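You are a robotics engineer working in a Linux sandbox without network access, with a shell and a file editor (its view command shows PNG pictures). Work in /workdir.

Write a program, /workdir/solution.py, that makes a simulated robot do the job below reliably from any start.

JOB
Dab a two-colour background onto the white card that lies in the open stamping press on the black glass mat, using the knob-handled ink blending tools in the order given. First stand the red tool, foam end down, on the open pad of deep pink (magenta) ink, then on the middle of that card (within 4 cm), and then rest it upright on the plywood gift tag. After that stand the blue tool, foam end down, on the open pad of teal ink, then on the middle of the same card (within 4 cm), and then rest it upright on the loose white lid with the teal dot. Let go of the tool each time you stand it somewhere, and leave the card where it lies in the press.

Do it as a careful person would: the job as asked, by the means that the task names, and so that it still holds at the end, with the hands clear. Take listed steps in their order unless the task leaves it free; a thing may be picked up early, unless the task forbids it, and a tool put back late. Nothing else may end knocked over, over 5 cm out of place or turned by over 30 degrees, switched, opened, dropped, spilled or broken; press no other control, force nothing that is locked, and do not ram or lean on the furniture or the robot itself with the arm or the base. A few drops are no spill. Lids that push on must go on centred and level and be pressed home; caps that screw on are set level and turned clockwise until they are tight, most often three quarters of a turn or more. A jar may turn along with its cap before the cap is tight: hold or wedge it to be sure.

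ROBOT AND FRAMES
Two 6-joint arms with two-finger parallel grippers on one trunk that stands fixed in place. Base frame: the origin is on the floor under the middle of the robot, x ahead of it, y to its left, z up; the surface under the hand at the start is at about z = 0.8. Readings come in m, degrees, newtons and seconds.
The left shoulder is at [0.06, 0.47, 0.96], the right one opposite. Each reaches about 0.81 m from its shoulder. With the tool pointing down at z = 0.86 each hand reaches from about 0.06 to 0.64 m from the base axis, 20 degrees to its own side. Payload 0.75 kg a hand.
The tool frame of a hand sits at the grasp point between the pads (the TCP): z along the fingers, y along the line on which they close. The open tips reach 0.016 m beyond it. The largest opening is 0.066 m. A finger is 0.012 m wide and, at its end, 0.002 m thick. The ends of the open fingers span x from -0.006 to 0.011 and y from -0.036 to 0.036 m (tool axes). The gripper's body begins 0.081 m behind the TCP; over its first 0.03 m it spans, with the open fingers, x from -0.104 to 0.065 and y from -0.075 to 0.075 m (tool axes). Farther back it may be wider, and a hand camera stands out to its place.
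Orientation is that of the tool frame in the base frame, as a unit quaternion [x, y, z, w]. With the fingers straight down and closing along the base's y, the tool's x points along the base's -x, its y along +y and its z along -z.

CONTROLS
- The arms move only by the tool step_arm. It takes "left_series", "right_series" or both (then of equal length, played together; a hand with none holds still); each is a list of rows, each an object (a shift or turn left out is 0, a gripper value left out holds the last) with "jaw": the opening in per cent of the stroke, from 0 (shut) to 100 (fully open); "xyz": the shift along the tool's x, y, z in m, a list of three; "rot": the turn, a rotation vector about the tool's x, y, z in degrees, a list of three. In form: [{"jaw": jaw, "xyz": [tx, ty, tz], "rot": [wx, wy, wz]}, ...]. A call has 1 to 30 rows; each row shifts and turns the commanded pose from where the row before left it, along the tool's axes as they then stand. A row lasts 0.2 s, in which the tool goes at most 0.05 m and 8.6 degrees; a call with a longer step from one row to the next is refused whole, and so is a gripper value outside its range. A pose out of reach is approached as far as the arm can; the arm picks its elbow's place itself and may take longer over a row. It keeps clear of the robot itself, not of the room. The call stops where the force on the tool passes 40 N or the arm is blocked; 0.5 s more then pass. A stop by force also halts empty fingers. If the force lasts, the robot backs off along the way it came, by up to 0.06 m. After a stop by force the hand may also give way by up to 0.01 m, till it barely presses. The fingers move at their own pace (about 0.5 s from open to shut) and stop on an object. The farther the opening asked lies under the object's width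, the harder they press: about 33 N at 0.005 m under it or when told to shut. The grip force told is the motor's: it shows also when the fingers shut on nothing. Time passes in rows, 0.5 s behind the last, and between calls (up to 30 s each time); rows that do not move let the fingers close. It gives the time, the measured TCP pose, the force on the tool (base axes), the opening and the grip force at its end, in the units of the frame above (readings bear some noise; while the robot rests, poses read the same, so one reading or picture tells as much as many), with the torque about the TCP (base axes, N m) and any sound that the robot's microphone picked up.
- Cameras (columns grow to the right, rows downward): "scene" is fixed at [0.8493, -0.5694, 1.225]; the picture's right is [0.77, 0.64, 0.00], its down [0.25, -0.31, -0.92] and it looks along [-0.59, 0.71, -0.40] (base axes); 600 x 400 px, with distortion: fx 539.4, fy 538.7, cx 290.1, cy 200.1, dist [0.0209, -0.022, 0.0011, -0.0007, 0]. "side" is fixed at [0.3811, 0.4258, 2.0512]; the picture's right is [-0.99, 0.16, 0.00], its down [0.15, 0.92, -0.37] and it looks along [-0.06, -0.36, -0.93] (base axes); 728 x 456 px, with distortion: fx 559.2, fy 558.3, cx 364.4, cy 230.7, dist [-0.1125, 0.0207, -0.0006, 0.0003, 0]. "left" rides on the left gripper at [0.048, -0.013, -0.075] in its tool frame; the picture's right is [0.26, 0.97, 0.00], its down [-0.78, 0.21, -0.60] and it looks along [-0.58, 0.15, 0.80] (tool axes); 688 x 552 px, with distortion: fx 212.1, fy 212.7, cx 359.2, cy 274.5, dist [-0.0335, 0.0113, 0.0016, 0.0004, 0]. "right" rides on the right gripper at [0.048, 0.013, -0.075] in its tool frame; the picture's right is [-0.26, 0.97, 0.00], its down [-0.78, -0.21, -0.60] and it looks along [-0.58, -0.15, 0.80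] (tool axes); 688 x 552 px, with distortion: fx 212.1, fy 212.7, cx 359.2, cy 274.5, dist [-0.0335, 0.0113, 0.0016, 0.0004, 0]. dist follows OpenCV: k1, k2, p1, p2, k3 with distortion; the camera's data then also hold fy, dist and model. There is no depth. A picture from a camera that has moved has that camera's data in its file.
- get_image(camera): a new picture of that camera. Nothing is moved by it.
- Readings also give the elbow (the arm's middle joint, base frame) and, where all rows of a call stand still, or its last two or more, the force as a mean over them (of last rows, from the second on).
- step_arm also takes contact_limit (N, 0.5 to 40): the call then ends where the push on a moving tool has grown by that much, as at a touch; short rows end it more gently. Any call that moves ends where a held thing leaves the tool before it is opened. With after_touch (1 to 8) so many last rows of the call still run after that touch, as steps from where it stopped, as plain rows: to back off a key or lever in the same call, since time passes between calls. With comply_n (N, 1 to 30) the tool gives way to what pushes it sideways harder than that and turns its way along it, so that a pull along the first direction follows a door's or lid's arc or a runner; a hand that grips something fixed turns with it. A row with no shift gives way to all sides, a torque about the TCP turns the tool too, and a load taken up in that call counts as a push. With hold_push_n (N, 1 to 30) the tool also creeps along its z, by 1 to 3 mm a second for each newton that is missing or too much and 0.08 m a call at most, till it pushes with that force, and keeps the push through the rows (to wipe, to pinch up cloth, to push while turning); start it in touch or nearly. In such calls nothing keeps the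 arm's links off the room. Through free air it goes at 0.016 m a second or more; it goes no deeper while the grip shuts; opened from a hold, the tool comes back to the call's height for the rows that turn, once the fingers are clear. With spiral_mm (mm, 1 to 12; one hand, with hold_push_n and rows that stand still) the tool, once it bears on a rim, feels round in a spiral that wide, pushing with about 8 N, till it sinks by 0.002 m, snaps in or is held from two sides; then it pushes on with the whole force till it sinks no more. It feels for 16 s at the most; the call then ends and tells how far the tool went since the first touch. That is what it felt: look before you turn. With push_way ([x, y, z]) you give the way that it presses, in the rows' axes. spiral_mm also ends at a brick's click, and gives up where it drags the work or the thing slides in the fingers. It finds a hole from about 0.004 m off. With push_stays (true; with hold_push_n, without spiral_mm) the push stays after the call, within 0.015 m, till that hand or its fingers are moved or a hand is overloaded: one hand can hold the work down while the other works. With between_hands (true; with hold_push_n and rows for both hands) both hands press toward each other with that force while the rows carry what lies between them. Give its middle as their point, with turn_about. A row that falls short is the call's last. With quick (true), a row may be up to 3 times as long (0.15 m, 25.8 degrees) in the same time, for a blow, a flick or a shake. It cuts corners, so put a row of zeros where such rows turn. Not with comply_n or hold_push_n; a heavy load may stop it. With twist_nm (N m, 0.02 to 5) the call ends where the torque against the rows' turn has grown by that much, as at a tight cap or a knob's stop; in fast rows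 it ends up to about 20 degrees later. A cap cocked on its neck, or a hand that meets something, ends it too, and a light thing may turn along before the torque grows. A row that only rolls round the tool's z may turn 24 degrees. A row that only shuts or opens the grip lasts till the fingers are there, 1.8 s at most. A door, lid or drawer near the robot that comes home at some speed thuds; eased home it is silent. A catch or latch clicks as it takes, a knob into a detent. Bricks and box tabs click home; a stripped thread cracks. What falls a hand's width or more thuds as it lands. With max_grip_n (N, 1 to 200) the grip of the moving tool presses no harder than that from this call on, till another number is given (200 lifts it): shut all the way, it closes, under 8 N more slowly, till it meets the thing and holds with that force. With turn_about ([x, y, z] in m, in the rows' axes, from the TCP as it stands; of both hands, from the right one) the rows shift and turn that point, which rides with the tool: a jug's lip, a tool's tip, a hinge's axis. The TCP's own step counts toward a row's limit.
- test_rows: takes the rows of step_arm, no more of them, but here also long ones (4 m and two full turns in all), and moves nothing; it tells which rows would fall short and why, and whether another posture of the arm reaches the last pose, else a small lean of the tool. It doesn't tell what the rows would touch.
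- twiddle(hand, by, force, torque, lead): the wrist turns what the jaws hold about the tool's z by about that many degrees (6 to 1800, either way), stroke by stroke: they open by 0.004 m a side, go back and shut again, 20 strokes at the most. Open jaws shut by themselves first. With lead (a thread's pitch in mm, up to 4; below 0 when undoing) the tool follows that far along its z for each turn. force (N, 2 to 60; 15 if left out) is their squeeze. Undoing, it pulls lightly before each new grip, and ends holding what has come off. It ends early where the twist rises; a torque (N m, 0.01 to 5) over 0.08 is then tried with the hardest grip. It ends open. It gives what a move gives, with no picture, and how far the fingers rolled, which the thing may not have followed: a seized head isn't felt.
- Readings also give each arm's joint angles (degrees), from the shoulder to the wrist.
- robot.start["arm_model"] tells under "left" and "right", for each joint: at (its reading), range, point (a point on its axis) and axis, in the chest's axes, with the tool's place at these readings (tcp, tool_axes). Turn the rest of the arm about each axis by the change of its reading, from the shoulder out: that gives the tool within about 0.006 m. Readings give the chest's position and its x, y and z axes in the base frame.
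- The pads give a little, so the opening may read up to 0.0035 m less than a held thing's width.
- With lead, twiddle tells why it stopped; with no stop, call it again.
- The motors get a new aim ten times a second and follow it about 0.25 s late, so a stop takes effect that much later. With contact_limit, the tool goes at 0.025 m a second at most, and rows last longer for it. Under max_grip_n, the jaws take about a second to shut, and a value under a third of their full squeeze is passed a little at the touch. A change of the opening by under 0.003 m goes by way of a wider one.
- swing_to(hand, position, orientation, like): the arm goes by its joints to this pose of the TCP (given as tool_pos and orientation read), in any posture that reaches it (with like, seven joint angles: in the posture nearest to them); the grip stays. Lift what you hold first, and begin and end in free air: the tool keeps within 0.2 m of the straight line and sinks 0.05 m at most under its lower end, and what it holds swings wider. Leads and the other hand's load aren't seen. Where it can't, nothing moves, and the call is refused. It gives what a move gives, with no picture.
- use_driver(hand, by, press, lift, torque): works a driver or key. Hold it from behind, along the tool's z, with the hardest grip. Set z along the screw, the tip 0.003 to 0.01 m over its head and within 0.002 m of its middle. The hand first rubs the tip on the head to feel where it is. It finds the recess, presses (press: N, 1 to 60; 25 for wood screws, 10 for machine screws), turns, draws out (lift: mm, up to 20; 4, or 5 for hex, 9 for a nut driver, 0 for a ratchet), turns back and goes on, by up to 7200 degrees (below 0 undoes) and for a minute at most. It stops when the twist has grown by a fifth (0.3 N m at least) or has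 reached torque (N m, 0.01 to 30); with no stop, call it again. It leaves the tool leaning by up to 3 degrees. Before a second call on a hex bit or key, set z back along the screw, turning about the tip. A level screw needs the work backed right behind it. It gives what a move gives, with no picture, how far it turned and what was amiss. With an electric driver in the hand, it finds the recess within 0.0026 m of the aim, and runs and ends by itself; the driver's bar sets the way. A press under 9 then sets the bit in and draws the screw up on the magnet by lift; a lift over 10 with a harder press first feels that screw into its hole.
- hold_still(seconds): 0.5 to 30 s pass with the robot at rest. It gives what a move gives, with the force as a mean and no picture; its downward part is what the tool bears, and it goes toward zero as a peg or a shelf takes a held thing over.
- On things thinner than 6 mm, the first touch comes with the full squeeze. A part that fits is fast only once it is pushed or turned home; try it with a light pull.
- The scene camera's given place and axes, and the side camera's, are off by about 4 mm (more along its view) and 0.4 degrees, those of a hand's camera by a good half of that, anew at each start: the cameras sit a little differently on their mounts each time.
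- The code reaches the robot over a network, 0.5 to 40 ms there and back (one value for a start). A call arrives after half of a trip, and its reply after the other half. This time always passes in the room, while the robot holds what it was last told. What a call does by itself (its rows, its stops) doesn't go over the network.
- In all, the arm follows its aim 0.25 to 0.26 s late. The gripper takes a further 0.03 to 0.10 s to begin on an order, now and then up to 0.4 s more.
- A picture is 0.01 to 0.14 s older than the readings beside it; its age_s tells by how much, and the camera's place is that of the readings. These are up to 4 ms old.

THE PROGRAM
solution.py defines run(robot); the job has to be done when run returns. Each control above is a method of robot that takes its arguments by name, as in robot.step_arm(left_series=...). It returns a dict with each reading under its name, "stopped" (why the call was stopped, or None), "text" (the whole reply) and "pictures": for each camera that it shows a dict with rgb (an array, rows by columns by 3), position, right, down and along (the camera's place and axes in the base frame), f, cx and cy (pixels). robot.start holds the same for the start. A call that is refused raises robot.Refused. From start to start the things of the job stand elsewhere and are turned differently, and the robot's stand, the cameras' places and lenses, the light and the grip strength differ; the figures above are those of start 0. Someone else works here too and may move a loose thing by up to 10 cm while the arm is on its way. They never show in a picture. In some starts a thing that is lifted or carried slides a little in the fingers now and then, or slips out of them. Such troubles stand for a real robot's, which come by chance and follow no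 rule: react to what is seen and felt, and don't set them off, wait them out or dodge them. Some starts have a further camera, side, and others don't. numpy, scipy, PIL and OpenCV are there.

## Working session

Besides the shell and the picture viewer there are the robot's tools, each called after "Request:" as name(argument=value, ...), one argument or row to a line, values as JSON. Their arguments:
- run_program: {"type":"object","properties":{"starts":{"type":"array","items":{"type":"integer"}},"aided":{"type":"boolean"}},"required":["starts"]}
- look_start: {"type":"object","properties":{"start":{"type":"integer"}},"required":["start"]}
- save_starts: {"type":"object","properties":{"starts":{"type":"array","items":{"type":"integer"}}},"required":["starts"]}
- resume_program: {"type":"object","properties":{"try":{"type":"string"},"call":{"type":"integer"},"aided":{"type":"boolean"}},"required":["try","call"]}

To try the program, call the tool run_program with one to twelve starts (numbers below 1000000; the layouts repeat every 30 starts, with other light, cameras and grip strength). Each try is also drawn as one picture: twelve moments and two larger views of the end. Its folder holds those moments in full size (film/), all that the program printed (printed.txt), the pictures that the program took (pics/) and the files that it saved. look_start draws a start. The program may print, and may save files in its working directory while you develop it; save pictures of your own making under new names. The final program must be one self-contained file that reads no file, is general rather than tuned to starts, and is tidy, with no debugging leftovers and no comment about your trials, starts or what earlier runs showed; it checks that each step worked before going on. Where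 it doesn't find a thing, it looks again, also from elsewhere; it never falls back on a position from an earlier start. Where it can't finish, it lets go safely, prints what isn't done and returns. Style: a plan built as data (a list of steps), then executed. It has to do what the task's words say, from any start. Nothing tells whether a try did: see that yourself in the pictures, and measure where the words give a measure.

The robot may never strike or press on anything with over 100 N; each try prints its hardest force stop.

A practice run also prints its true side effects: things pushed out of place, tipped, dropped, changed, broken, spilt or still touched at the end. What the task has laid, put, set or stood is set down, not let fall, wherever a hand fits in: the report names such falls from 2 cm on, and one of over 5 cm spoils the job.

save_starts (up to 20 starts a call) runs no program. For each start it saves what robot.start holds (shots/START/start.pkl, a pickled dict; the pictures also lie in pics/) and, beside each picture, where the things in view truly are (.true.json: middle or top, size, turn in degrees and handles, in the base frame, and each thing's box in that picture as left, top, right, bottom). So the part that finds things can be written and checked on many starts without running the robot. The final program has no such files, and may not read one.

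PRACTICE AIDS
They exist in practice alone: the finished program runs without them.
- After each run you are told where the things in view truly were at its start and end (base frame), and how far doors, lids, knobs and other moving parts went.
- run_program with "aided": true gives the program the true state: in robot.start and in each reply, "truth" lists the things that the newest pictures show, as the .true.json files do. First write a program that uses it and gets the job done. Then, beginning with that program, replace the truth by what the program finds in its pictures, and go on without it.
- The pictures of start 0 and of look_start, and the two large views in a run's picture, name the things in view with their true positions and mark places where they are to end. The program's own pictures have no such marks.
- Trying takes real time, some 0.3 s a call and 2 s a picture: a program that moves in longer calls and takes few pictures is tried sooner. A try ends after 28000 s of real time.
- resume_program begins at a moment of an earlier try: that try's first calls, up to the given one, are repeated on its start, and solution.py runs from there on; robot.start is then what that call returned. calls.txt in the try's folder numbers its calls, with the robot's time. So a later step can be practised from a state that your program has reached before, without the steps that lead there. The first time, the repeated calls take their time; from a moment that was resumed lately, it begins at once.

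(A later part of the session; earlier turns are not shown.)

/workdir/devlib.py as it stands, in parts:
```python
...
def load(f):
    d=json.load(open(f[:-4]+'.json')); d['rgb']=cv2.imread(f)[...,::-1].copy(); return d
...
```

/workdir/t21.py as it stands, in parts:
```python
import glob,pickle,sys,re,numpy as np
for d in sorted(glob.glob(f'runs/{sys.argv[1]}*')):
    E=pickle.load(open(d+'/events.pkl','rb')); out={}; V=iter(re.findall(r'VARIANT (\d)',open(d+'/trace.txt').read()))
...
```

Request:
run_program(
  starts=[60306,71402,81732,15023,26418,930577,404209,118811,553014,672345,239840,884427],
  aided=false,
)

```text
start 60306: the program ran to its end; ended at 184 s after 142 calls; force stops 0; side effects: none; picture: runs/028_start60306/film.png
truly, at the start (base frame, m): ink blending tool middle [0.451, 0.131, 0.835], turned -110.0 degrees; pink ink pad middle [0.417, 0.028, 0.809], turned 3.0 degrees; card panel middle [0.667, 0.184, 0.81], its own corners [[0.596, 0.236, 0.81], [0.598, 0.127, 0.81], [0.739, 0.131, 0.81], [0.737, 0.24, 0.81]], 100% lying open; plywood gift tag middle [0.341, -0.172, 0.801], turned -160.0 degrees; ink blending tool middle [0.295, 0.245, 0.835], turned -132.0 degrees; teal ink pad middle [0.292, 0.111, 0.809], turned 180.0 degrees; teal ink pad lid middle [0.3, -0.08, 0.806], turned -90.0 degrees; grey ink pad lid middle [0.529, -0.072, 0.82], turned 2.0 degrees; grey ink pad middle [0.529, -0.072, 0.814], turned 2.0 degrees; lilac ink pad middle [0.659, 0.346, 0.814], turned -105.0 degrees; masking tape strip middle [0.642, 0.076, 0.813], turned -90.0 degrees; stamping press middle [0.698, 0.16, 0.812], turned -90.0 degrees; scrap paper sheet middle [0.698, 0.162, 0.809], its own corners [[0.589, 0.244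, 0.809], [0.59, 0.079, 0.809], [0.807, 0.08, 0.809], [0.806, 0.245, 0.809]], 100% lying open
truly, at the end (base frame, m): ink blending tool middle [0.343, -0.173, 0.838], turned -138.0 degrees; pink ink pad middle [0.417, 0.028, 0.809], turned 3.0 degrees; card panel middle [0.668, 0.184, 0.81], its own corners [[0.596, 0.237, 0.81], [0.598, 0.128, 0.81], [0.739, 0.131, 0.81], [0.737, 0.24, 0.81]], 100% lying open; plywood gift tag middle [0.341, -0.172, 0.801], turned -160.0 degrees; ink blending tool middle [0.301, -0.081, 0.848], turned -146.0 degrees; teal ink pad middle [0.292, 0.111, 0.809], turned 180.0 degrees; teal ink pad lid middle [0.3, -0.08, 0.806], turned -90.0 degrees; cleaning cloth middle [0.405, -0.674, 0.803], its own corners [[0.296, -0.577, 0.803], [0.305, -0.772, 0.803], [0.501, -0.764, 0.806], [0.493, -0.57, 0.803]], 100% lying open; grey ink pad lid middle [0.529, -0.072, 0.82], turned 2.0 degrees; masking tape strip middle [0.642, 0.076, 0.813], turned -90.0 degrees; grey ink pad middle [0.529, -0.072, 0.814], turned 2.0 degrees; stamping press middle [0.698, 0.16, 0.812], turned -90.0 degrees; scrap paper sheet middle [0.698, 0.162, 0.809], its own corners [[0.589, 0.244, 0.809], [0.59, 0.079, 0.809], [0.807, 0.08, 0.809], [0.806, 0.246, 0.809]], 100% lying open; lilac ink pad middle [0.659, 0.346, 0.814], turned -105.0 degrees; glass craft mat middle [0.708, 0.106, 0.802], turned -90.0 degrees
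truly, parts that move: stamping press lid turns from 0 (shut) to 181 (open) degrees: 181 at the start, 181 to 181 on the way, 181 at the end

start 71402: the program ran to its end; ended at 194 s after 143 calls; force stops 0; side effects: none; picture: runs/028_start71402/film.png
truly, at the start (base frame, m): ink blending tool middle [0.457, 0.155, 0.835], turned -67.0 degrees; pink ink pad middle [0.417, 0.046, 0.809], turned 28.0 degrees; card panel middle [0.667, 0.184, 0.81], its own corners [[0.596, 0.236, 0.81], [0.598, 0.127, 0.81], [0.739, 0.131, 0.81], [0.737, 0.24, 0.81]], 100% lying open; plywood gift tag middle [0.401, -0.217, 0.801], turned 119.0 degrees; ink blending tool middle [0.303, 0.242, 0.835], turned -11.0 degrees; teal ink pad middle [0.284, 0.084, 0.809], turned -93.0 degrees; teal ink pad lid middle [0.3, -0.08, 0.806], turned -90.0 degrees; grey ink pad lid middle [0.529, -0.072, 0.82], turned 2.0 degrees; grey ink pad middle [0.529, -0.072, 0.814], turned 2.0 degrees; background stamp middle [0.67, -0.064, 0.817], turned -89.0 degrees; masking tape strip middle [0.642, 0.076, 0.813], turned -90.0 degrees; stamping press lid middle [0.699, -0.046, 0.812], turned to 181.0 degrees (shut 0.0, open 181.0); foam pad middle [0.699, -0.055, 0.807], its own corners [[0.586, 0.023, 0.807], [0.594, -0.143, 0.806], [0.812, -0.133, 0.807], [0.804, 0.033, 0.807]], 100% lying open; lilac ink pad middle [0.659, 0.346, 0.814], turned -105.0 degrees
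truly, at the end (base frame, m): ink blending tool middle [0.402, -0.22, 0.838], turned -80.0 degrees; pink ink pad middle [0.41, 0.017, 0.809], turned 30.0 degrees; card panel middle [0.668, 0.184, 0.81], its own corners [[0.596, 0.237, 0.81], [0.598, 0.128, 0.81], [0.739, 0.131, 0.81], [0.737, 0.24, 0.81]], 100% lying open; plywood gift tag middle [0.401, -0.217, 0.801], turned 119.0 degrees; ink blending tool middle [0.303, -0.082, 0.848], turned -24.0 degrees; teal ink pad middle [0.284, 0.084, 0.809], turned -93.0 degrees; teal ink pad lid middle [0.3, -0.08, 0.806], turned -90.0 degrees; grey ink pad lid middle [0.529, -0.072, 0.82], turned 2.0 degrees; cleaning cloth middle [0.405, -0.674, 0.803], its own corners [[0.296, -0.577, 0.803], [0.305, -0.772, 0.803], [0.501, -0.764, 0.806], [0.493, -0.57, 0.803]], 100% lying open; grey ink pad middle [0.529, -0.072, 0.814], turned 2.0 degrees; masking tape strip middle [0.642, 0.076, 0.813], turned -90.0 degrees; scrap paper sheet middle [0.698, 0.162, 0.809], its own corners [[0.589, 0.245, 0.809], [0.59, 0.079, 0.809], [0.807, 0.08, 0.809], [0.806, 0.246, 0.809]], 100% lying open; stamping press middle [0.698, 0.16, 0.812], turned -90.0 degrees; lilac ink pad middle [0.659, 0.346, 0.814], turned -105.0 degrees; glass craft mat middle [0.708, 0.106, 0.802], turned -90.0 degrees
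truly, parts that move: stamping press lid turns from 0 (shut) to 181 (open) degrees: 181 at the start, 181 to 181 on the way, 181 at the end; tools drawer slides from 0 (shut) to 340 (open) mm: 0 at the start, 0 to 0 on the way, 0 at the end

start 81732: the program ran to its end; ended at 196 s after 143 calls; force stops 0; side effects: none; picture: runs/028_start81732/film.png
truly, at the start (base frame, m): ink blending tool middle [0.449, 0.157, 0.835], turned -120.0 degrees; pink ink pad middle [0.425, 0.066, 0.809], turned -97.0 degrees; card panel middle [0.667, 0.184, 0.81], its own corners [[0.596, 0.236, 0.81], [0.598, 0.127, 0.81], [0.739, 0.131, 0.81], [0.737, 0.24, 0.81]], 100% lying open; plywood gift tag middle [0.437, -0.209, 0.801], turned 88.0 degrees; ink blending tool middle [0.261, 0.18, 0.835], turned -14.0 degrees; teal ink pad middle [0.27, 0.059, 0.809], turned 90.0 degrees; teal ink pad lid middle [0.3, -0.08, 0.806], turned -90.0 degrees; grey ink pad lid middle [0.529, -0.072, 0.82], turned 2.0 degrees; grey ink pad middle [0.529, -0.072, 0.814], turned 2.0 degrees; masking tape strip middle [0.642, 0.076, 0.813], turned -90.0 degrees; background stamp middle [0.67, -0.064, 0.817], turned -89.0 degrees; lilac ink pad middle [0.659, 0.346, 0.814], turned -105.0 degrees; stamping press middle [0.698, 0.16, 0.812], turned -90.0 degrees; scrap paper sheet middle [0.698, 0.162, 0.809], its own corners [[0.589, 0.244, 0.809], [0.59, 0.079, 0.809], [0.807, 0.08, 0.809], [0.806, 0.245, 0.809]], 100% lying open; stamping press lid middle [0.699, -0.046, 0.812], turned to 181.0 degrees (shut 0.0, open 181.0); foam pad middle [0.699, -0.055, 0.807], its own corners [[0.586, 0.023, 0.807], [0.594, -0.143, 0.806], [0.812, -0.133, 0.807], [0.804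, 0.033, 0.807]], 100% lying open
truly, at the end (base frame, m): ink blending tool middle [0.437, -0.208, 0.838], turned -137.0 degrees; pink ink pad middle [0.425, 0.066, 0.809], turned -97.0 degrees; card panel middle [0.668, 0.184, 0.81], its own corners [[0.596, 0.237, 0.81], [0.598, 0.128, 0.81], [0.739, 0.131, 0.81], [0.737, 0.24, 0.81]], 100% lying open; plywood gift tag middle [0.437, -0.209, 0.801], turned 88.0 degrees; ink blending tool middle [0.301, -0.082, 0.848], turned -14.0 degrees; teal ink pad middle [0.27, 0.059, 0.809], turned 90.0 degrees; teal ink pad lid middle [0.3, -0.08, 0.806], turned -90.0 degrees; grey ink pad lid middle [0.529, -0.072, 0.82], turned 2.0 degrees; cleaning cloth middle [0.405, -0.674, 0.803], its own corners [[0.296, -0.577, 0.803], [0.305, -0.772, 0.803], [0.501, -0.764, 0.806], [0.493, -0.57, 0.803]], 100% lying open; grey ink pad middle [0.529, -0.072, 0.814], turned 2.0 degrees; masking tape strip middle [0.642, 0.076, 0.813], turned -90.0 degrees; stamping press middle [0.698, 0.16, 0.812], turned -90.0 degrees; scrap paper sheet middle [0.698, 0.162, 0.809], its own corners [[0.589, 0.245, 0.809], [0.59, 0.079, 0.809], [0.807, 0.08, 0.809], [0.806, 0.246, 0.809]], 100% lying open; lilac ink pad middle [0.659, 0.346, 0.814], turned -105.0 degrees; glass craft mat middle [0.708, 0.106, 0.802], turned -90.0 degrees
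truly, parts that move: stamping press lid turns from 0 (shut) to 181 (open) degrees: 181 at the start, 181 to 181 on the way, 181 at the end

start 15023: the program ran to its end; ended at 187 s after 142 calls; force stops 0; side effects: none; picture: runs/028_start15023/film.png
truly, at the start (base frame, m): ink blending tool middle [0.411, 0.135, 0.835], turned -24.0 degrees; pink ink pad middle [0.427, 0.048, 0.809], turned 72.0 degrees; card panel middle [0.667, 0.134, 0.81], its own corners [[0.596, 0.187, 0.81], [0.598, 0.078, 0.81], [0.739, 0.081, 0.81], [0.737, 0.19, 0.81]], 100% lying open; plywood gift tag middle [0.382, -0.223, 0.801], turned -88.0 degrees; ink blending tool middle [0.281, 0.155, 0.835], turned -75.0 degrees; teal ink pad middle [0.286, 0.004, 0.809], turned -66.0 degrees; teal ink pad lid middle [0.3, -0.13, 0.806], turned -90.0 degrees; grey ink pad lid middle [0.529, -0.122, 0.82], turned 2.0 degrees; grey ink pad middle [0.529, -0.122, 0.814], turned 2.0 degrees; masking tape strip middle [0.642, 0.026, 0.813], turned -90.0 degrees
truly, at the end (base frame, m): ink blending tool middle [0.383, -0.223, 0.838], turned -33.0 degrees; pink ink pad middle [0.427, 0.048, 0.809], turned 72.0 degrees; card panel middle [0.667, 0.134, 0.81], its own corners [[0.596, 0.187, 0.81], [0.598, 0.078, 0.81], [0.739, 0.081, 0.81], [0.736, 0.19, 0.81]], 100% lying open; plywood gift tag middle [0.382, -0.223, 0.801], turned -88.0 degrees; ink blending tool middle [0.302, -0.134, 0.848], turned -83.0 degrees; teal ink pad middle [0.286, 0.004, 0.809], turned -66.0 degrees; teal ink pad lid middle [0.3, -0.13, 0.806], turned -90.0 degrees; masking tape strip middle [0.642, 0.026, 0.813], turned -90.0 degrees; cleaning cloth middle [0.405,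 -0.724, 0.803], its own corners [[0.296, -0.627, 0.803], [0.305, -0.822, 0.803], [0.502, -0.814, 0.806], [0.493, -0.62, 0.803]], 100% lying open; lilac ink pad middle [0.659, 0.296, 0.814], turned -105.0 degrees; grey ink pad lid middle [0.529, -0.122, 0.82], turned 2.0 degrees; grey ink pad middle [0.529, -0.122, 0.814], turned 2.0 degrees; scrap paper sheet middle [0.698, 0.113, 0.809], its own corners [[0.589, 0.195, 0.809], [0.589, 0.029, 0.809], [0.807, 0.03, 0.809], [0.806, 0.196, 0.809]], 100% lying open; stamping press middle [0.698, 0.11, 0.812], turned -90.0 degrees; glass craft mat middle [0.708, 0.057, 0.802], turned -90.0 degrees
truly, parts that move: stamping press lid turns from 0 (shut) to 181 (open) degrees: 181 at the start, 181 to 181 on the way, 181 at the end

start 26418: the program ran to its end; ended at 193 s after 144 calls; force stops 0; side effects: none; picture: runs/028_start26418/film.png
truly, at the start (base frame, m): ink blending tool middle [0.475, 0.16, 0.835], turned -88.0 degrees; pink ink pad middle [0.481, -0.041, 0.809], turned 3.0 degrees; card panel middle [0.717, 0.184, 0.81], its own corners [[0.646, 0.236, 0.81], [0.648, 0.127, 0.81], [0.789, 0.131, 0.81], [0.787, 0.24, 0.81]], 100% lying open; plywood gift tag middle [0.404, -0.202, 0.801], turned 63.0 degrees; ink blending tool middle [0.359, 0.217, 0.835], turned -83.0 degrees; teal ink pad middle [0.356, 0.111, 0.809], turned 175.0 degrees; teal ink pad lid middle [0.35, -0.08, 0.806], turned -90.0 degrees; grey ink pad lid middle [0.579, -0.072, 0.82], turned 2.0 degrees; grey ink pad middle [0.579, -0.072, 0.814], turned 2.0 degrees; background stamp middle [0.72, -0.064, 0.817], turned -89.0 degrees; spare card panel middle [0.67, -0.35, 0.8], its own corners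 [[0.603, -0.293, 0.8], [0.597, -0.4, 0.8], [0.737, -0.408, 0.8], [0.743, -0.3, 0.8]], 100% lying open; stamping press lid middle [0.749, -0.046, 0.812], turned to 181.0 degrees (shut 0.0, open 181.0); foam pad middle [0.749, -0.055, 0.807], its own corners [[0.636, 0.023, 0.807], [0.644, -0.143, 0.806], [0.862, -0.133, 0.807], [0.854, 0.033, 0.807]], 100% lying open; masking tape strip middle [0.692, 0.076, 0.813], turned -90.0 degrees
truly, at the end (base frame, m): ink blending tool middle [0.405, -0.205, 0.838], turned -115.0 degrees; pink ink pad middle [0.481, -0.041, 0.809], turned 3.0 degrees; card panel middle [0.717, 0.183, 0.81], its own corners [[0.646, 0.236, 0.81], [0.648, 0.127, 0.81], [0.789, 0.13, 0.81], [0.787, 0.239, 0.81]], 100% lying open; plywood gift tag middle [0.404, -0.202, 0.801], turned 63.0 degrees; ink blending tool middle [0.353, -0.08, 0.848], turned -107.0 degrees; teal ink pad middle [0.356, 0.111, 0.809], turned 175.0 degrees; teal ink pad lid middle [0.35, -0.08, 0.806], turned -90.0 degrees; cleaning cloth middle [0.455, -0.674, 0.803], its own corners [[0.346, -0.577, 0.803], [0.355, -0.772, 0.803], [0.551, -0.764, 0.806], [0.543, -0.57, 0.803]], 100% lying open; grey ink pad lid middle [0.579, -0.072, 0.82], turned 2.0 degrees; grey ink pad middle [0.579, -0.072, 0.814], turned 2.0 degrees; masking tape strip middle [0.692, 0.076, 0.813], turned -90.0 degrees
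truly, parts that move: stamping press lid turns from 0 (shut) to 181 (open) degrees: 181 at the start, 181 to 181 on the way, 181 at the end; tools drawer slides from 0 (shut) to 340 (open) mm: 0 at the start, 0 to 0 on the way, 0 at the end

start 930577: the program ran to its end; ended at 186 s after 142 calls; force stops 0; side effects: none; picture: runs/028_start930577/film.png
truly, at the start (base frame, m): ink blending tool middle [0.469, 0.143, 0.835], turned -92.0 degrees; pink ink pad middle [0.474, 0.038, 0.809], turned -169.0 degrees; card panel middle [0.717, 0.184, 0.81], its own corners [[0.646, 0.237, 0.81], [0.648, 0.128, 0.81], [0.789, 0.131, 0.81], [0.787, 0.24, 0.81]], 100% lying open; plywood gift tag middle [0.469, -0.11, 0.801], turned -162.0 degrees; ink blending tool middle [0.317, 0.183, 0.835], turned -33.0 degrees; teal ink pad middle [0.344, 0.036, 0.809], turned 178.0 degrees; teal ink pad lid middle [0.35, -0.08, 0.806], turned -90.0 degrees; grey ink pad lid middle [0.579, -0.072, 0.82], turned 2.0 degrees; grey ink pad middle [0.579, -0.072, 0.814], turned 2.0 degrees; masking tape strip middle [0.692, 0.076, 0.813], turned -90.0 degrees; lilac ink pad middle [0.709, 0.346, 0.814], turned -105.0 degrees; background stamp middle [0.72, -0.063, 0.817], turned -89.0 degrees; stamping press middle [0.748, 0.16, 0.812], turned -90.0 degrees; scrap paper sheet middle [0.748, 0.162, 0.809], its own corners [[0.639, 0.244, 0.809], [0.64, 0.079, 0.809], [0.857, 0.08, 0.809], [0.856, 0.246, 0.809]], 100% lying open
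truly, at the end (base frame, m): ink blending tool middle [0.469, -0.112, 0.838], turned -101.0 degrees; pink ink pad middle [0.474, 0.038, 0.809], turned -169.0 degrees; card panel middle [0.717, 0.183, 0.81], its own corners [[0.645, 0.236, 0.81], [0.648, 0.127, 0.81], [0.789, 0.13, 0.81], [0.786, 0.239, 0.81]], 100% lying open; plywood gift tag middle [0.469, -0.11, 0.801], turned -162.0 degrees; ink blending tool middle [0.351, -0.08, 0.848], turned -41.0 degrees; teal ink pad middle [0.344, 0.036, 0.809], turned 178.0 degrees; teal ink pad lid middle [0.35, -0.08, 0.806], turned -90.0 degrees; grey ink pad lid middle [0.579, -0.072, 0.82], turned 2.0 degrees; cleaning cloth middle [0.455, -0.674, 0.803], its own corners [[0.346, -0.577, 0.803], [0.355, -0.772, 0.803], [0.552, -0.764, 0.806], [0.543, -0.57, 0.803]], 100% lying open; grey ink pad middle [0.579, -0.072, 0.814], turned 2.0 degrees; masking tape strip middle [0.692, 0.076, 0.813], turned -90.0 degrees
truly, parts that move: stamping press lid turns from 0 (shut) to 181 (open) degrees: 181 at the start, 181 to 181 on the way, 181 at the end

start 404209: the program ran to its end; ended at 184 s after 143 calls; force stops 0; side effects: none; picture: runs/028_start404209/film.png
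truly, at the start (base frame, m): ink blending tool middle [0.451, 0.176, 0.835], turned 67.0 degrees; pink ink pad middle [0.403, 0.077, 0.809], turned 177.0 degrees; card panel middle [0.667, 0.184, 0.81], its own corners [[0.596, 0.237, 0.81], [0.598, 0.128, 0.81], [0.739, 0.131, 0.81], [0.737, 0.24, 0.81]], 100% lying open; plywood gift tag middle [0.431, -0.105, 0.801], turned 85.0 degrees; ink blending tool middle [0.356, 0.213, 0.835], turned 41.0 degrees; teal ink pad middle [0.277, 0.061, 0.809], turned -55.0 degrees; teal ink pad lid middle [0.3, -0.08, 0.806], turned -90.0 degrees; grey ink pad lid middle [0.529, -0.072, 0.82], turned 2.0 degrees; grey ink pad middle [0.529, -0.072, 0.814], turned 2.0 degrees; background stamp middle [0.67, -0.063, 0.817], turned -89.0 degrees; masking tape strip middle [0.642, 0.076, 0.813], turned -90.0 degrees; lilac ink pad middle [0.659, 0.346, 0.814], turned -105.0 degrees; stamping press middle [0.698, 0.16, 0.812], turned -90.0 degrees; scrap paper sheet middle [0.698, 0.162, 0.809], its own corners [[0.589, 0.244, 0.809], [0.59, 0.079, 0.809], [0.807, 0.08, 0.809], [0.806, 0.246, 0.809]], 100% lying open; stamping press lid middle [0.699, -0.046, 0.812], turned to 181.0 degrees (shut 0.0, open 181.0); foam pad middle [0.699, -0.055, 0.807], its own corners [[0.586, 0.023, 0.807], [0.594, -0.143, 0.806], [0.812, -0.132, 0.807], [0.804, 0.033, 0.807]], 100% lying open
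truly, at the end (base frame, m): ink blending tool middle [0.433, -0.106, 0.838], turned 50.0 degrees; pink ink pad middle [0.403, 0.077, 0.809], turned 177.0 degrees; card panel middle [0.667, 0.184, 0.81], its own corners [[0.595, 0.237, 0.81], [0.597, 0.128, 0.81], [0.738, 0.132, 0.81], [0.736, 0.241, 0.81]], 100% lying open; plywood gift tag middle [0.431, -0.105, 0.801], turned 85.0 degrees; ink blending tool middle [0.302, -0.081, 0.848], turned 16.0 degrees; teal ink pad middle [0.277, 0.061, 0.809], turned -55.0 degrees; teal ink pad lid middle [0.3, -0.08, 0.806], turned -90.0 degrees; grey ink pad lid middle [0.529, -0.072, 0.82], turned 2.0 degrees; cleaning cloth middle [0.405, -0.674, 0.803], its own corners [[0.296, -0.577, 0.803], [0.305, -0.772, 0.803], [0.502, -0.764, 0.806], [0.493, -0.57, 0.803]], 100% lying open; grey ink pad middle [0.529, -0.072, 0.814], turned 2.0 degrees; masking tape strip middle [0.642, 0.076, 0.813], turned -90.0 degrees; scrap paper sheet middle [0.697, 0.163, 0.809], its own corners [[0.588, 0.245, 0.809], [0.589, 0.079, 0.809], [0.806, 0.08, 0.809], [0.805, 0.246, 0.809]], 100% lying open; stamping press middle [0.698, 0.16, 0.812], turned -90.0 degrees; lilac ink pad middle [0.659, 0.346, 0.814], turned -105.0 degrees; glass craft mat middle [0.708, 0.107, 0.802], turned -90.0 degrees
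truly, parts that move: stamping press lid turns from 0 (shut) to 181 (open) degrees: 181 at the start, 181 to 181 on the way, 181 at the end

start 118811: the program ran to its end; ended at 186 s after 144 calls; force stops 0; side effects: none; picture: runs/028_start118811/film.png
truly, at the start (base frame, m): ink blending tool middle [0.465, 0.19, 0.835], turned -49.0 degrees; pink ink pad middle [0.422, 0.058, 0.809], turned 84.0 degrees; card panel middle [0.667, 0.234, 0.81], its own corners [[0.596, 0.287, 0.81], [0.598, 0.178, 0.81], [0.739, 0.181, 0.81], [0.737, 0.29, 0.81]], 100% lying open; plywood gift tag middle [0.423, -0.042, 0.801], turned 128.0 degrees; ink blending tool middle [0.325, 0.273, 0.835], turned 49.0 degrees; teal ink pad middle [0.284, 0.17, 0.809], turned 72.0 degrees; teal ink pad lid middle [0.3, -0.03, 0.806], turned -90.0 degrees; grey ink pad lid middle [0.529, -0.022, 0.82], turned 2.0 degrees; grey ink pad middle [0.529, -0.022, 0.814], turned 2.0 degrees; lilac ink pad middle [0.659, 0.396, 0.814], turned -105.0 degrees; stamping press middle [0.698, 0.21, 0.812], turned -90.0 degrees; scrap paper sheet middle [0.698, 0.212, 0.809], its own corners [[0.589, 0.294, 0.809], [0.59, 0.129, 0.809], [0.807, 0.13, 0.809], [0.806, 0.296, 0.809]], 100% lying open; masking tape strip middle [0.642, 0.126, 0.813], turned -90.0 degrees; background stamp middle [0.67, -0.013, 0.817], turned -89.0 degrees; glass craft mat middle [0.708, 0.156, 0.802], turned -90.0 degrees; lilac ink pad lid middle [0.778, 0.405, 0.811], turned -91.0 degrees
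truly, at the end (base frame, m): ink blending tool middle [0.421, -0.043, 0.838], turned -72.0 degrees; pink ink pad middle [0.423, 0.057, 0.809], turned 84.0 degrees; card panel middle [0.667, 0.234, 0.81], its own corners [[0.596, 0.287, 0.81], [0.598, 0.178, 0.81], [0.739, 0.181, 0.81], [0.737, 0.29, 0.81]], 100% lying open; plywood gift tag middle [0.423, -0.042, 0.801], turned 128.0 degrees; ink blending tool middle [0.299, -0.033, 0.848], turned 34.0 degrees; teal ink pad middle [0.284, 0.17, 0.809], turned 72.0 degrees; teal ink pad lid middle [0.3, -0.03, 0.806], turned -90.0 degrees; grey ink pad lid middle [0.529, -0.022, 0.82], turned 2.0 degrees; grey ink pad middle [0.529, -0.022, 0.814], turned 2.0 degrees; cleaning cloth middle [0.405, -0.624, 0.803], its own corners [[0.296, -0.527, 0.803], [0.305, -0.722, 0.803], [0.502, -0.714, 0.806], [0.493, -0.52, 0.803]], 100% lying open; masking tape strip middle [0.642, 0.126, 0.813], turned -90.0 degrees; scrap paper sheet middle [0.698, 0.213, 0.809], its own corners [[0.589, 0.295, 0.809], [0.59, 0.129, 0.809], [0.807, 0.131, 0.809], [0.806, 0.296, 0.809]], 100% lying open; stamping press middle [0.698, 0.21, 0.812], turned -90.0 degrees; glass craft mat middle [0.708, 0.157, 0.802], turned -90.0 degrees; background stamp middle [0.67, -0.013, 0.817], turned -89.0 degrees; lilac ink pad middle [0.659, 0.396, 0.814], turned -105.0 degrees
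truly, parts that move: stamping press lid turns from 0 (shut) to 181 (open) degrees: 181 at the start, 181 to 181 on the way, 181 at the end

start 553014: the program ran to its end; ended at 185 s after 142 calls; force stops 0; side effects: none; picture: runs/028_start553014/film.png
truly, at the start (base frame, m): ink blending tool middle [0.425, 0.15, 0.835], turned -90.0 degrees; pink ink pad middle [0.425, 0.067, 0.809], turned -106.0 degrees; card panel middle [0.667, 0.134, 0.81], its own corners [[0.596, 0.186, 0.81], [0.598, 0.077, 0.81], [0.739, 0.081, 0.81], [0.737, 0.19, 0.81]], 100% lying open; plywood gift tag middle [0.427, -0.061, 0.801], turned 136.0 degrees; ink blending tool middle [0.357, 0.174, 0.835], turned 45.0 degrees; teal ink pad middle [0.266, 0.028, 0.809], turned -168.0 degrees; teal ink pad lid middle [0.3, -0.13, 0.806], turned -90.0 degrees; grey ink pad lid middle [0.529, -0.122, 0.82], turned 2.0 degrees; grey ink pad middle [0.529, -0.122, 0.814], turned 2.0 degrees; lilac ink pad middle [0.659, 0.296, 0.814], turned -105.0 degrees; masking tape strip middle [0.642, 0.026, 0.813], turned -90.0 degrees; background stamp middle [0.67, -0.114, 0.817], turned -89.0 degrees; stamping press middle [0.698, 0.11, 0.812], turned -90.0 degrees; scrap paper sheet middle [0.698, 0.112, 0.809], its own corners [[0.589, 0.194, 0.809], [0.59, 0.029, 0.809], [0.807, 0.03, 0.809], [0.806, 0.195, 0.809]], 100% lying open; stamping press lid middle [0.699, -0.096, 0.812], turned to 181.0 degrees (shut 0.0, open 181.0); foam pad middle [0.699, -0.105, 0.807], its own corners [[0.586, -0.027, 0.807], [0.594, -0.193, 0.806], [0.812, -0.183, 0.807], [0.804, -0.017, 0.807]], 100% lying open
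truly, at the end (base frame, m): ink blending tool middle [0.428, -0.064, 0.838], turned -108.0 degrees; pink ink pad middle [0.425, 0.067, 0.809], turned -106.0 degrees; card panel middle [0.668, 0.134, 0.81], its own corners [[0.597, 0.187, 0.81], [0.599, 0.078, 0.81], [0.74, 0.081, 0.81], [0.738, 0.19, 0.81]], 100% lying open; plywood gift tag middle [0.427, -0.061, 0.801], turned 136.0 degrees; ink blending tool middle [0.302, -0.133, 0.848], turned 11.0 degrees; teal ink pad middle [0.266, 0.028, 0.809], turned -168.0 degrees; teal ink pad lid middle [0.3, -0.13, 0.806], turned -90.0 degrees; masking tape strip middle [0.642, 0.026, 0.813], turned -90.0 degrees; lilac ink pad middle [0.659, 0.296, 0.814], turned -105.0 degrees; cleaning cloth middle [0.405, -0.724, 0.803], its own corners [[0.296, -0.627, 0.803], [0.305, -0.822, 0.803], [0.501, -0.814, 0.806], [0.493, -0.62, 0.803]], 100% lying open; grey ink pad lid middle [0.529, -0.122, 0.82], turned 2.0 degrees; grey ink pad middle [0.529, -0.122, 0.814], turned 2.0 degrees; stamping press middle [0.698, 0.11, 0.812], turned -90.0 degrees; scrap paper sheet middle [0.699, 0.113, 0.809], its own corners [[0.589, 0.195, 0.809], [0.591, 0.029, 0.809], [0.808, 0.03, 0.809], [0.807, 0.196, 0.809]], 100% lying open; glass craft mat middle [0.708, 0.056, 0.802], turned -90.0 degrees
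truly, parts that move: stamping press lid turns from 0 (shut) to 181 (open) degrees: 181 at the start, 181 to 181 on the way, 181 at the end

start 672345: the program ran to its end; ended at 186 s after 143 calls; force stops 0; side effects: none; picture: runs/028_start672345/film.png
truly, at the start (base frame, m): ink blending tool middle [0.453, 0.233, 0.835], turned -91.0 degrees; pink ink pad middle [0.417, 0.078, 0.809], turned -172.0 degrees; card panel middle [0.667, 0.234, 0.81], its own corners [[0.596, 0.287, 0.81], [0.598, 0.178, 0.81], [0.739, 0.181, 0.81], [0.737, 0.29, 0.81]], 100% lying open; plywood gift tag middle [0.432, -0.142, 0.801], turned -48.0 degrees; ink blending tool middle [0.264, 0.246, 0.835], turned 5.0 degrees; teal ink pad middle [0.289, 0.087, 0.809], turned 109.0 degrees; teal ink pad lid middle [0.3, -0.03, 0.806], turned -90.0 degrees; grey ink pad lid middle [0.529, -0.022, 0.82], turned 2.0 degrees; grey ink pad middle [0.529, -0.022, 0.814], turned 2.0 degrees; lilac ink pad middle [0.659, 0.396, 0.814], turned -105.0 degrees; stamping press middle [0.698, 0.21, 0.812], turned -90.0 degrees; scrap paper sheet middle [0.698, 0.212, 0.809], its own corners [[0.589, 0.294, 0.809], [0.59, 0.129, 0.809], [0.807, 0.13, 0.809], [0.806, 0.296, 0.809]], 100% lying open; background stamp middle [0.67, -0.013, 0.817], turned -89.0 degrees; masking tape strip middle [0.642, 0.126, 0.813], turned -90.0 degrees; stamping press lid middle [0.699, 0.004, 0.812], turned to 181.0 degrees (shut 0.0, open 181.0); foam pad middle [0.699, -0.005, 0.807], its own corners [[0.586, 0.073, 0.807], [0.594, -0.093, 0.806], [0.812, -0.082, 0.807], [0.804, 0.083, 0.807]], 100% lying open
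truly, at the end (base frame, m): ink blending tool middle [0.434, -0.142, 0.838], turned -120.0 degrees; pink ink pad middle [0.417, 0.078, 0.809], turned -172.0 degrees; card panel middle [0.668, 0.234, 0.81], its own corners [[0.596, 0.287, 0.81], [0.598, 0.178, 0.81], [0.739, 0.181, 0.81], [0.737, 0.29, 0.81]], 100% lying open; plywood gift tag middle [0.432, -0.142, 0.801], turned -49.0 degrees; ink blending tool middle [0.3, -0.03, 0.848], turned -14.0 degrees; teal ink pad middle [0.289, 0.087, 0.809], turned 109.0 degrees; teal ink pad lid middle [0.3, -0.03, 0.806], turned -90.0 degrees; grey ink pad lid middle [0.529, -0.022, 0.82], turned 2.0 degrees; grey ink pad middle [0.529, -0.022, 0.814], turned 2.0 degrees; cleaning cloth middle [0.405, -0.624, 0.803], its own corners [[0.296, -0.527, 0.803], [0.305, -0.722, 0.803], [0.502, -0.714, 0.806], [0.493, -0.52, 0.803]], 100% lying open; masking tape strip middle [0.642, 0.126, 0.813], turned -90.0 degrees; scrap paper sheet middle [0.698, 0.213, 0.809], its own corners [[0.589, 0.295, 0.809], [0.59, 0.129, 0.809], [0.807, 0.13, 0.809], [0.806, 0.296, 0.809]], 100% lying open; stamping press middle [0.698, 0.21, 0.812], turned -90.0 degrees; glass craft mat middle [0.708, 0.157, 0.802], turned -90.0 degrees; background stamp middle [0.67, -0.013, 0.817], turned -89.0 degrees; lilac ink pad middle [0.659, 0.396, 0.814], turned -105.0 degrees
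truly, parts that move: stamping press lid turns from 0 (shut) to 181 (open) degrees: 181 at the start, 181 to 181 on the way, 181 at the end

start 239840: the program ran to its end; ended at 202 s after 148 calls; force stops 0; side effects: none; picture: runs/028_start239840/film.png
truly, at the start (base frame, m): ink blending tool middle [0.511, 0.181, 0.835], turned -17.0 degrees; pink ink pad middle [0.483, 0.06, 0.809], turned 100.0 degrees; card panel middle [0.717, 0.184, 0.81], its own corners [[0.646, 0.237, 0.81], [0.648, 0.128, 0.81], [0.789, 0.131, 0.81], [0.787, 0.24, 0.81]], 100% lying open; plywood gift tag middle [0.454, -0.155, 0.801], turned -113.0 degrees; ink blending tool middle [0.358, 0.227, 0.835], turned -51.0 degrees; teal ink pad middle [0.321, 0.078, 0.809], turned 13.0 degrees; teal ink pad lid middle [0.35, -0.08, 0.806], turned -90.0 degrees; grey ink pad lid middle [0.579, -0.072, 0.82], turned 2.0 degrees; grey ink pad middle [0.579, -0.072, 0.814], turned 2.0 degrees; lilac ink pad middle [0.709, 0.346, 0.814], turned -105.0 degrees; masking tape strip middle [0.692, 0.076, 0.813], turned -90.0 degrees; background stamp middle [0.72, -0.063, 0.817], turned -89.0 degrees; stamping press middle [0.748, 0.16, 0.812], turned -90.0 degrees; scrap paper sheet middle [0.748, 0.162, 0.809], its own corners [[0.639, 0.244, 0.809], [0.64, 0.079, 0.809], [0.857, 0.08, 0.809], [0.856, 0.246, 0.809]], 100% lying open; stamping press lid middle [0.749, -0.046, 0.812], turned to 181.0 degrees (shut 0.0, open 181.0); glass craft mat middle [0.758, 0.106, 0.802], turned -90.0 degrees
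truly, at the end (base frame, m): ink blending tool middle [0.453, -0.156, 0.838], turned -31.0 degrees; pink ink pad middle [0.483, 0.06, 0.809], turned 100.0 degrees; card panel middle [0.717, 0.183, 0.81], its own corners [[0.645, 0.236, 0.81], [0.648, 0.127, 0.81], [0.789, 0.131, 0.81], [0.786, 0.24, 0.81]], 100% lying open; plywood gift tag middle [0.454, -0.155, 0.801], turned -113.0 degrees; ink blending tool middle [0.35, -0.083, 0.848], turned -65.0 degrees; teal ink pad middle [0.321, 0.078, 0.809], turned 13.0 degrees; teal ink pad lid middle [0.35, -0.08, 0.806], turned -90.0 degrees; grey ink pad lid middle [0.579, -0.072, 0.82], turned 2.0 degrees; cleaning cloth middle [0.455, -0.674, 0.803], its own corners [[0.346, -0.577, 0.803], [0.355, -0.772, 0.803], [0.552, -0.764, 0.806], [0.543, -0.57, 0.803]], 100% lying open; grey ink pad middle [0.579, -0.072, 0.814], turned 2.0 degrees; masking tape strip middle [0.692, 0.076, 0.813], turned -90.0 degrees
truly, parts that move: stamping press lid turns from 0 (shut) to 181 (open) degrees: 181 at the start, 181 to 181 on the way, 181 at the end

start 884427: the program ran to its end; ended at 198 s after 146 calls; force stops 0; side effects: none; picture: runs/028_start884427/film.png
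truly, at the start (base frame, m): ink blending tool middle [0.493, 0.24, 0.835], turned -120.0 degrees; pink ink pad middle [0.464, 0.083, 0.809], turned -109.0 degrees; card panel middle [0.717, 0.184, 0.81], its own corners [[0.646, 0.236, 0.81], [0.648, 0.127, 0.81], [0.789, 0.131, 0.81], [0.787, 0.24, 0.81]], 100% lying open; plywood gift tag middle [0.467, -0.113, 0.801], turned 66.0 degrees; ink blending tool middle [0.313, 0.223, 0.835], turned 7.0 degrees; teal ink pad middle [0.34, 0.04, 0.809], turned 172.0 degrees; teal ink pad lid middle [0.35, -0.08, 0.806], turned -90.0 degrees; grey ink pad lid middle [0.579, -0.072, 0.82], turned 2.0 degrees; grey ink pad middle [0.579, -0.072, 0.814], turned 2.0 degrees; lilac ink pad middle [0.709, 0.346, 0.814], turned -105.0 degrees; stamping press middle [0.748, 0.16, 0.812], turned -90.0 degrees; scrap paper sheet middle [0.748, 0.162, 0.809], its own corners [[0.639, 0.244, 0.809], [0.64, 0.079, 0.809], [0.857, 0.08, 0.809], [0.856, 0.245, 0.809]], 100% lying open; masking tape strip middle [0.692, 0.076, 0.813], turned -90.0 degrees; background stamp middle [0.72, -0.064, 0.817], turned -89.0 degrees; lilac ink pad lid middle [0.828, 0.355, 0.811], turned -91.0 degrees; glass craft mat middle [0.758, 0.106, 0.802], turned -90.0 degrees
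truly, at the end (base frame, m): ink blending tool middle [0.469, -0.114, 0.838], turned -144.0 degrees; pink ink pad middle [0.464, 0.083, 0.809], turned -109.0 degrees; card panel middle [0.718, 0.184, 0.81], its own corners [[0.646, 0.237, 0.81], [0.648, 0.128, 0.81], [0.789, 0.131, 0.81], [0.787, 0.24, 0.81]], 100% lying open; plywood gift tag middle [0.467, -0.113, 0.801], turned 66.0 degrees; ink blending tool middle [0.351, -0.085, 0.848], turned -10.0 degrees; teal ink pad middle [0.34, 0.04, 0.809], turned 172.0 degrees; teal ink pad lid middle [0.35, -0.08, 0.806], turned -90.0 degrees; grey ink pad lid middle [0.579, -0.072, 0.82], turned 2.0 degrees; cleaning cloth middle [0.455, -0.674, 0.803], its own corners [[0.346, -0.577, 0.803], [0.355, -0.772, 0.803], [0.551, -0.764, 0.806], [0.543, -0.57, 0.803]], 100% lying open; grey ink pad middle [0.579, -0.072, 0.814], turned 2.0 degrees; masking tape strip middle [0.692, 0.076, 0.813], turned -90.0 degrees
truly, parts that move: stamping press lid turns from 0 (shut) to 181 (open) degrees: 181 at the start, 181 to 181 on the way, 181 at the end
```

```bash
cd /workdir; ls runs/028_start71402 runs/028_start71402/film; ls runs/028_start71402/pics | head -12; wc -c runs/028*/printed.txt; head -30 runs/028_start71402/calls.txt | cut -c1-150
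```

```text
runs/028_start71402:
calls.txt
film
film.png
pics
printed.txt
solution.py

runs/028_start71402/film:
00_0s.png
01_18s.png
02_35s.png
03_48s.png
04_65s.png
05_79s.png
06_98s.png
07_112s.png
08_134s.png
09_153s.png
10_181s.png
11_194s.png
000_left.json
000_left.png
000_right.json
000_right.png
000_scene.json
000_scene.png
000_side.json
000_side.png
004_left.json
004_left.png
007_left.json
007_left.png
0 runs/028_start118811/printed.txt
0 runs/028_start15023/printed.txt
0 runs/028_start239840/printed.txt
0 runs/028_start26418/printed.txt
0 runs/028_start404209/printed.txt
0 runs/028_start553014/printed.txt
0 runs/028_start60306/printed.txt
0 runs/028_start672345/printed.txt
0 runs/028_start71402/printed.txt
0 runs/028_start81732/printed.txt
0 runs/028_start884427/printed.txt
0 runs/028_start930577/printed.txt
0 total
1 2.0 s swing_to
2 3.3 s swing_to
3 4.6 s step_arm
4 4.7 s get_image
5 9.5 s step_arm
6 9.5 s get_image
7 13.7 s step_arm
8 13.7 s get_image
9 17.9 s step_arm
10 17.9 s get_image
11 20.3 s step_arm
12 20.4 s get_image
13 22.3 s step_arm
14 22.4 s get_image
15 24.3 s step_arm
16 26.1 s step_arm
17 26.1 s get_image
18 29.4 s step_arm
19 29.4 s get_image
20 31.8 s step_arm
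21 31.8 s get_image
22 33.6 s step_arm
23 35.1 s step_arm
24 36.7 s step_arm
25 36.7 s get_image
26 37.7 s step_arm
27 38.8 s step_arm
28 40.6 s step_arm
29 42.9 s step_arm
30 42.9 s get_image
```

View /workdir/runs/028_start71402/film.png

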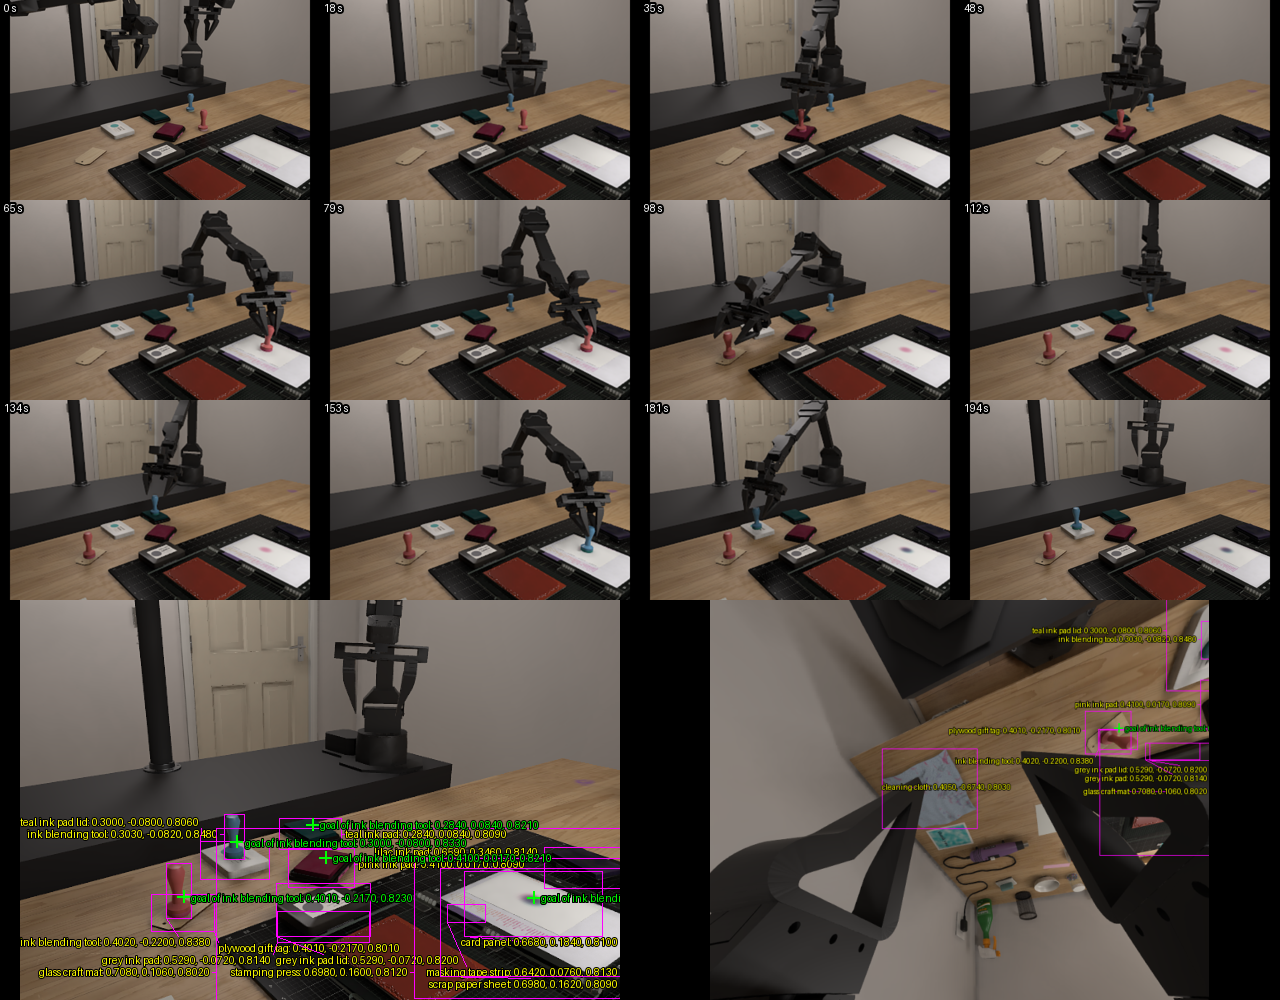

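```bash
cd /workdir && ls runs/028_start71402/pics | grep left.png | tr '\n' ' '; cat runs/028_start71402/pics/000_scene.json | head -c 700; python - <<'E'
import cv2,numpy as np,glob
fs=sorted(glob.glob('/workdir/runs/028_start71402/pics/*left.png'))[3:9]
ims=[]
for f in fs:
    im=cv2.imread(f)[:330,120:600].copy(); cv2.putText(im,f[-12:-4],(5,20),0,.7,(0,255,255),2); ims.append(im)
cv2.imwrite('/workdir/v/a.png',np.vstack([np.hstack(ims[:3]),np.hstack(ims[3:])]))
print(cv2.imread('/workdir/runs/028_start71402/film/11_194s.png').shape)
E
```

```text
000_left.png 004_left.png 007_left.png 009_left.png 012_left.png 014_left.png 016_left.png 020_left.png 023_left.png 025_left.png 030_left.png 036_left.png 038_left.png 041_left.png 043_left.png 047_left.png 049_left.png 052_left.png 055_left.png 061_left.png 064_left.png 066_left.png 068_left.png 072_left.png 075_left.png 077_left.png 082_left.png 088_left.png 091_left.png 093_left.png 095_left.png 099_left.png 101_left.png 104_left.png 107_left.png 113_left.png 115_left.png 118_left.png 120_left.png 123_left.png 126_left.png 128_left.png 131_left.png 137_left.png 139_left.png 141_left.png 144_left.png 147_left.png 150_left.png 152_left.png 155_left.png 161_left.png 163_left.png 165_left.png 168_left.png {"position": [1.0268, -0.4558, 1.1842], "right": [0.5856, 0.8106, 0.0], "down": [0.2644, -0.191, -0.9453], "along": [-0.7663, 0.5535, -0.3261], "f": 539.4, "cx": 290.1, "cy": 200.1, "fy": 538.7, "dist": [0.0209, -0.022, 0.0011, -0.0007, 0], "model": "radial", "age_s": 0.111}(400, 640, 3)
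```

View /workdir/v/a.png

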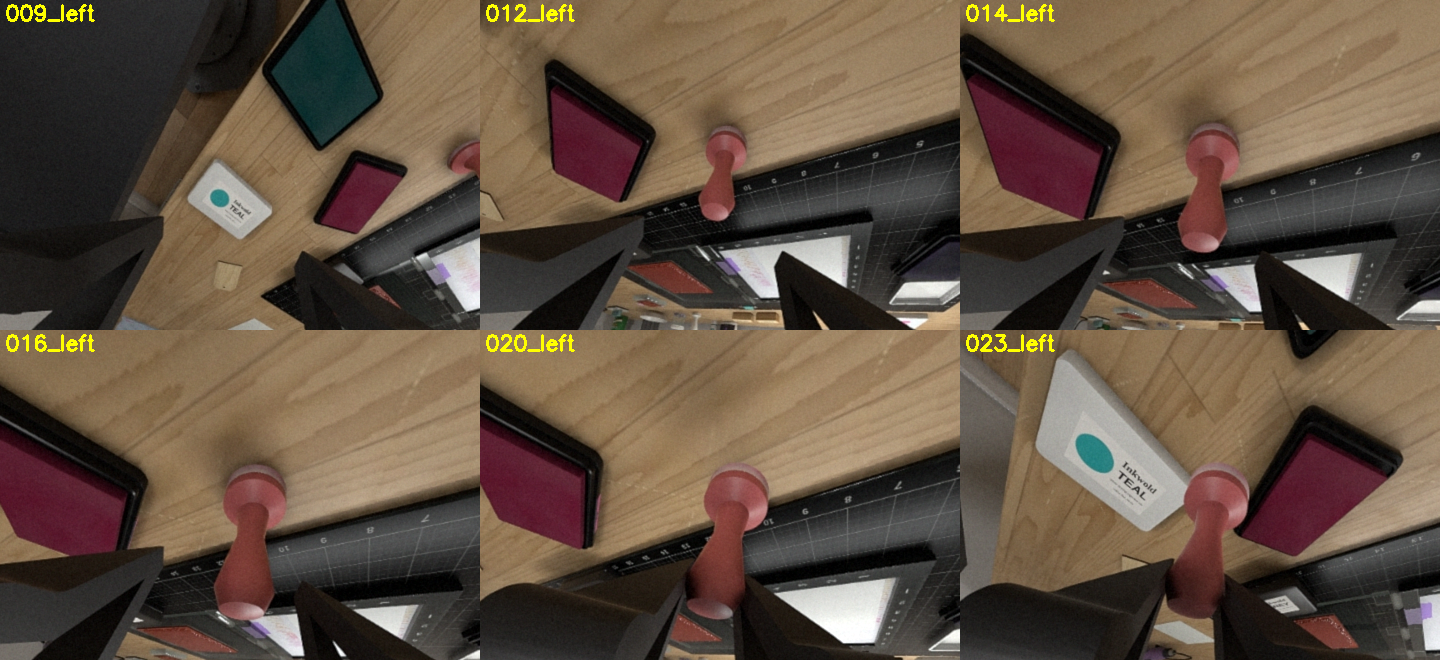

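```bash
cd /workdir && cat > dabs.py <<'E'
# python dabs.py RUN : rectified last scene frame round the true card middle (from layout truth), ink blob offset
import sys,glob,json,cv2,numpy as np
def card(n):
    for f in glob.glob(f'shots/{n%30}/pics/*.true.json'):
        for t in json.load(open(f))['things']:
            if t['name']=='card panel': return np.array(t['centre'])
tiles=[]
for d in sorted(glob.glob(f'runs/{sys.argv[1]}*')):
    n=int(d.split('start')[1]); c=card(n); J=json.load(open(d+'/pics/000_scene.json')); im=cv2.imread(sorted(glob.glob(d+'/film/*.png'))[-1]); off=(im.shape[1]-600)//2
    g=np.arange(-90,91)/1000; X,Y=np.meshgrid(g,g); P=np.dstack([X+c[0],Y+c[1],0*X+.8105]).reshape(-1,3)
    L=(P-J['position'])@np.array([J['right'],J['down'],J['along']]).T
    uv=cv2.projectPoints(L,np.zeros(3),np.zeros(3),np.array([[J['f'],0,J['cx']+off],[0,J['fy'],J['cy']],[0,0,1]]),np.array(J['dist'],float))[0].reshape(181,181,2).astype(np.float32)
    T=cv2.remap(im,uv,None,cv2.INTER_LINEAR); r=np.hypot(X,Y); G=T.astype(float).mean(2); ok=(G>20)&(abs(X)<.06)&(abs(Y)<.042)
    if ok.sum()>500:
        w=np.clip(np.percentile(G[ok],80)-G-25,0,None)*ok; x,y=[(w*A).sum()/(w.sum()+1e-9)*1000 for A in (X,Y)]
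        print(n,'ink centroid off %.0f mm'%np.hypot(x,y),'area',(w>0).sum())
    else: print(n,'card out of view')
    T=cv2.resize(T,None,fx=1.3,fy=1.3); cv2.circle(T,(117,117),52,(0,200,0),1); cv2.putText(T,str(n),(3,14),0,.5,(0,255,255),1); tiles.append(T)
tiles+=[tiles[0]*0]*(-len(tiles)%6)
cv2.imwrite('v/a.png',np.vstack([np.hstack(tiles[i:i+6]) for i in range(0,len(tiles),6)]))
E
python dabs.py 028
```

```text
118811 ink centroid off 9 mm area 1286
15023 ink centroid off 9 mm area 979
239840 ink centroid off 10 mm area 1429
26418 ink centroid off 27 mm area 1471
404209 ink centroid off 2 mm area 869
553014 ink centroid off 3 mm area 976
60306 ink centroid off 12 mm area 843
672345 ink centroid off 1 mm area 1060
71402 ink centroid off 5 mm area 992
81732 ink centroid off 10 mm area 878
884427 ink centroid off 5 mm area 1368
930577 ink centroid off 13 mm area 1731
```

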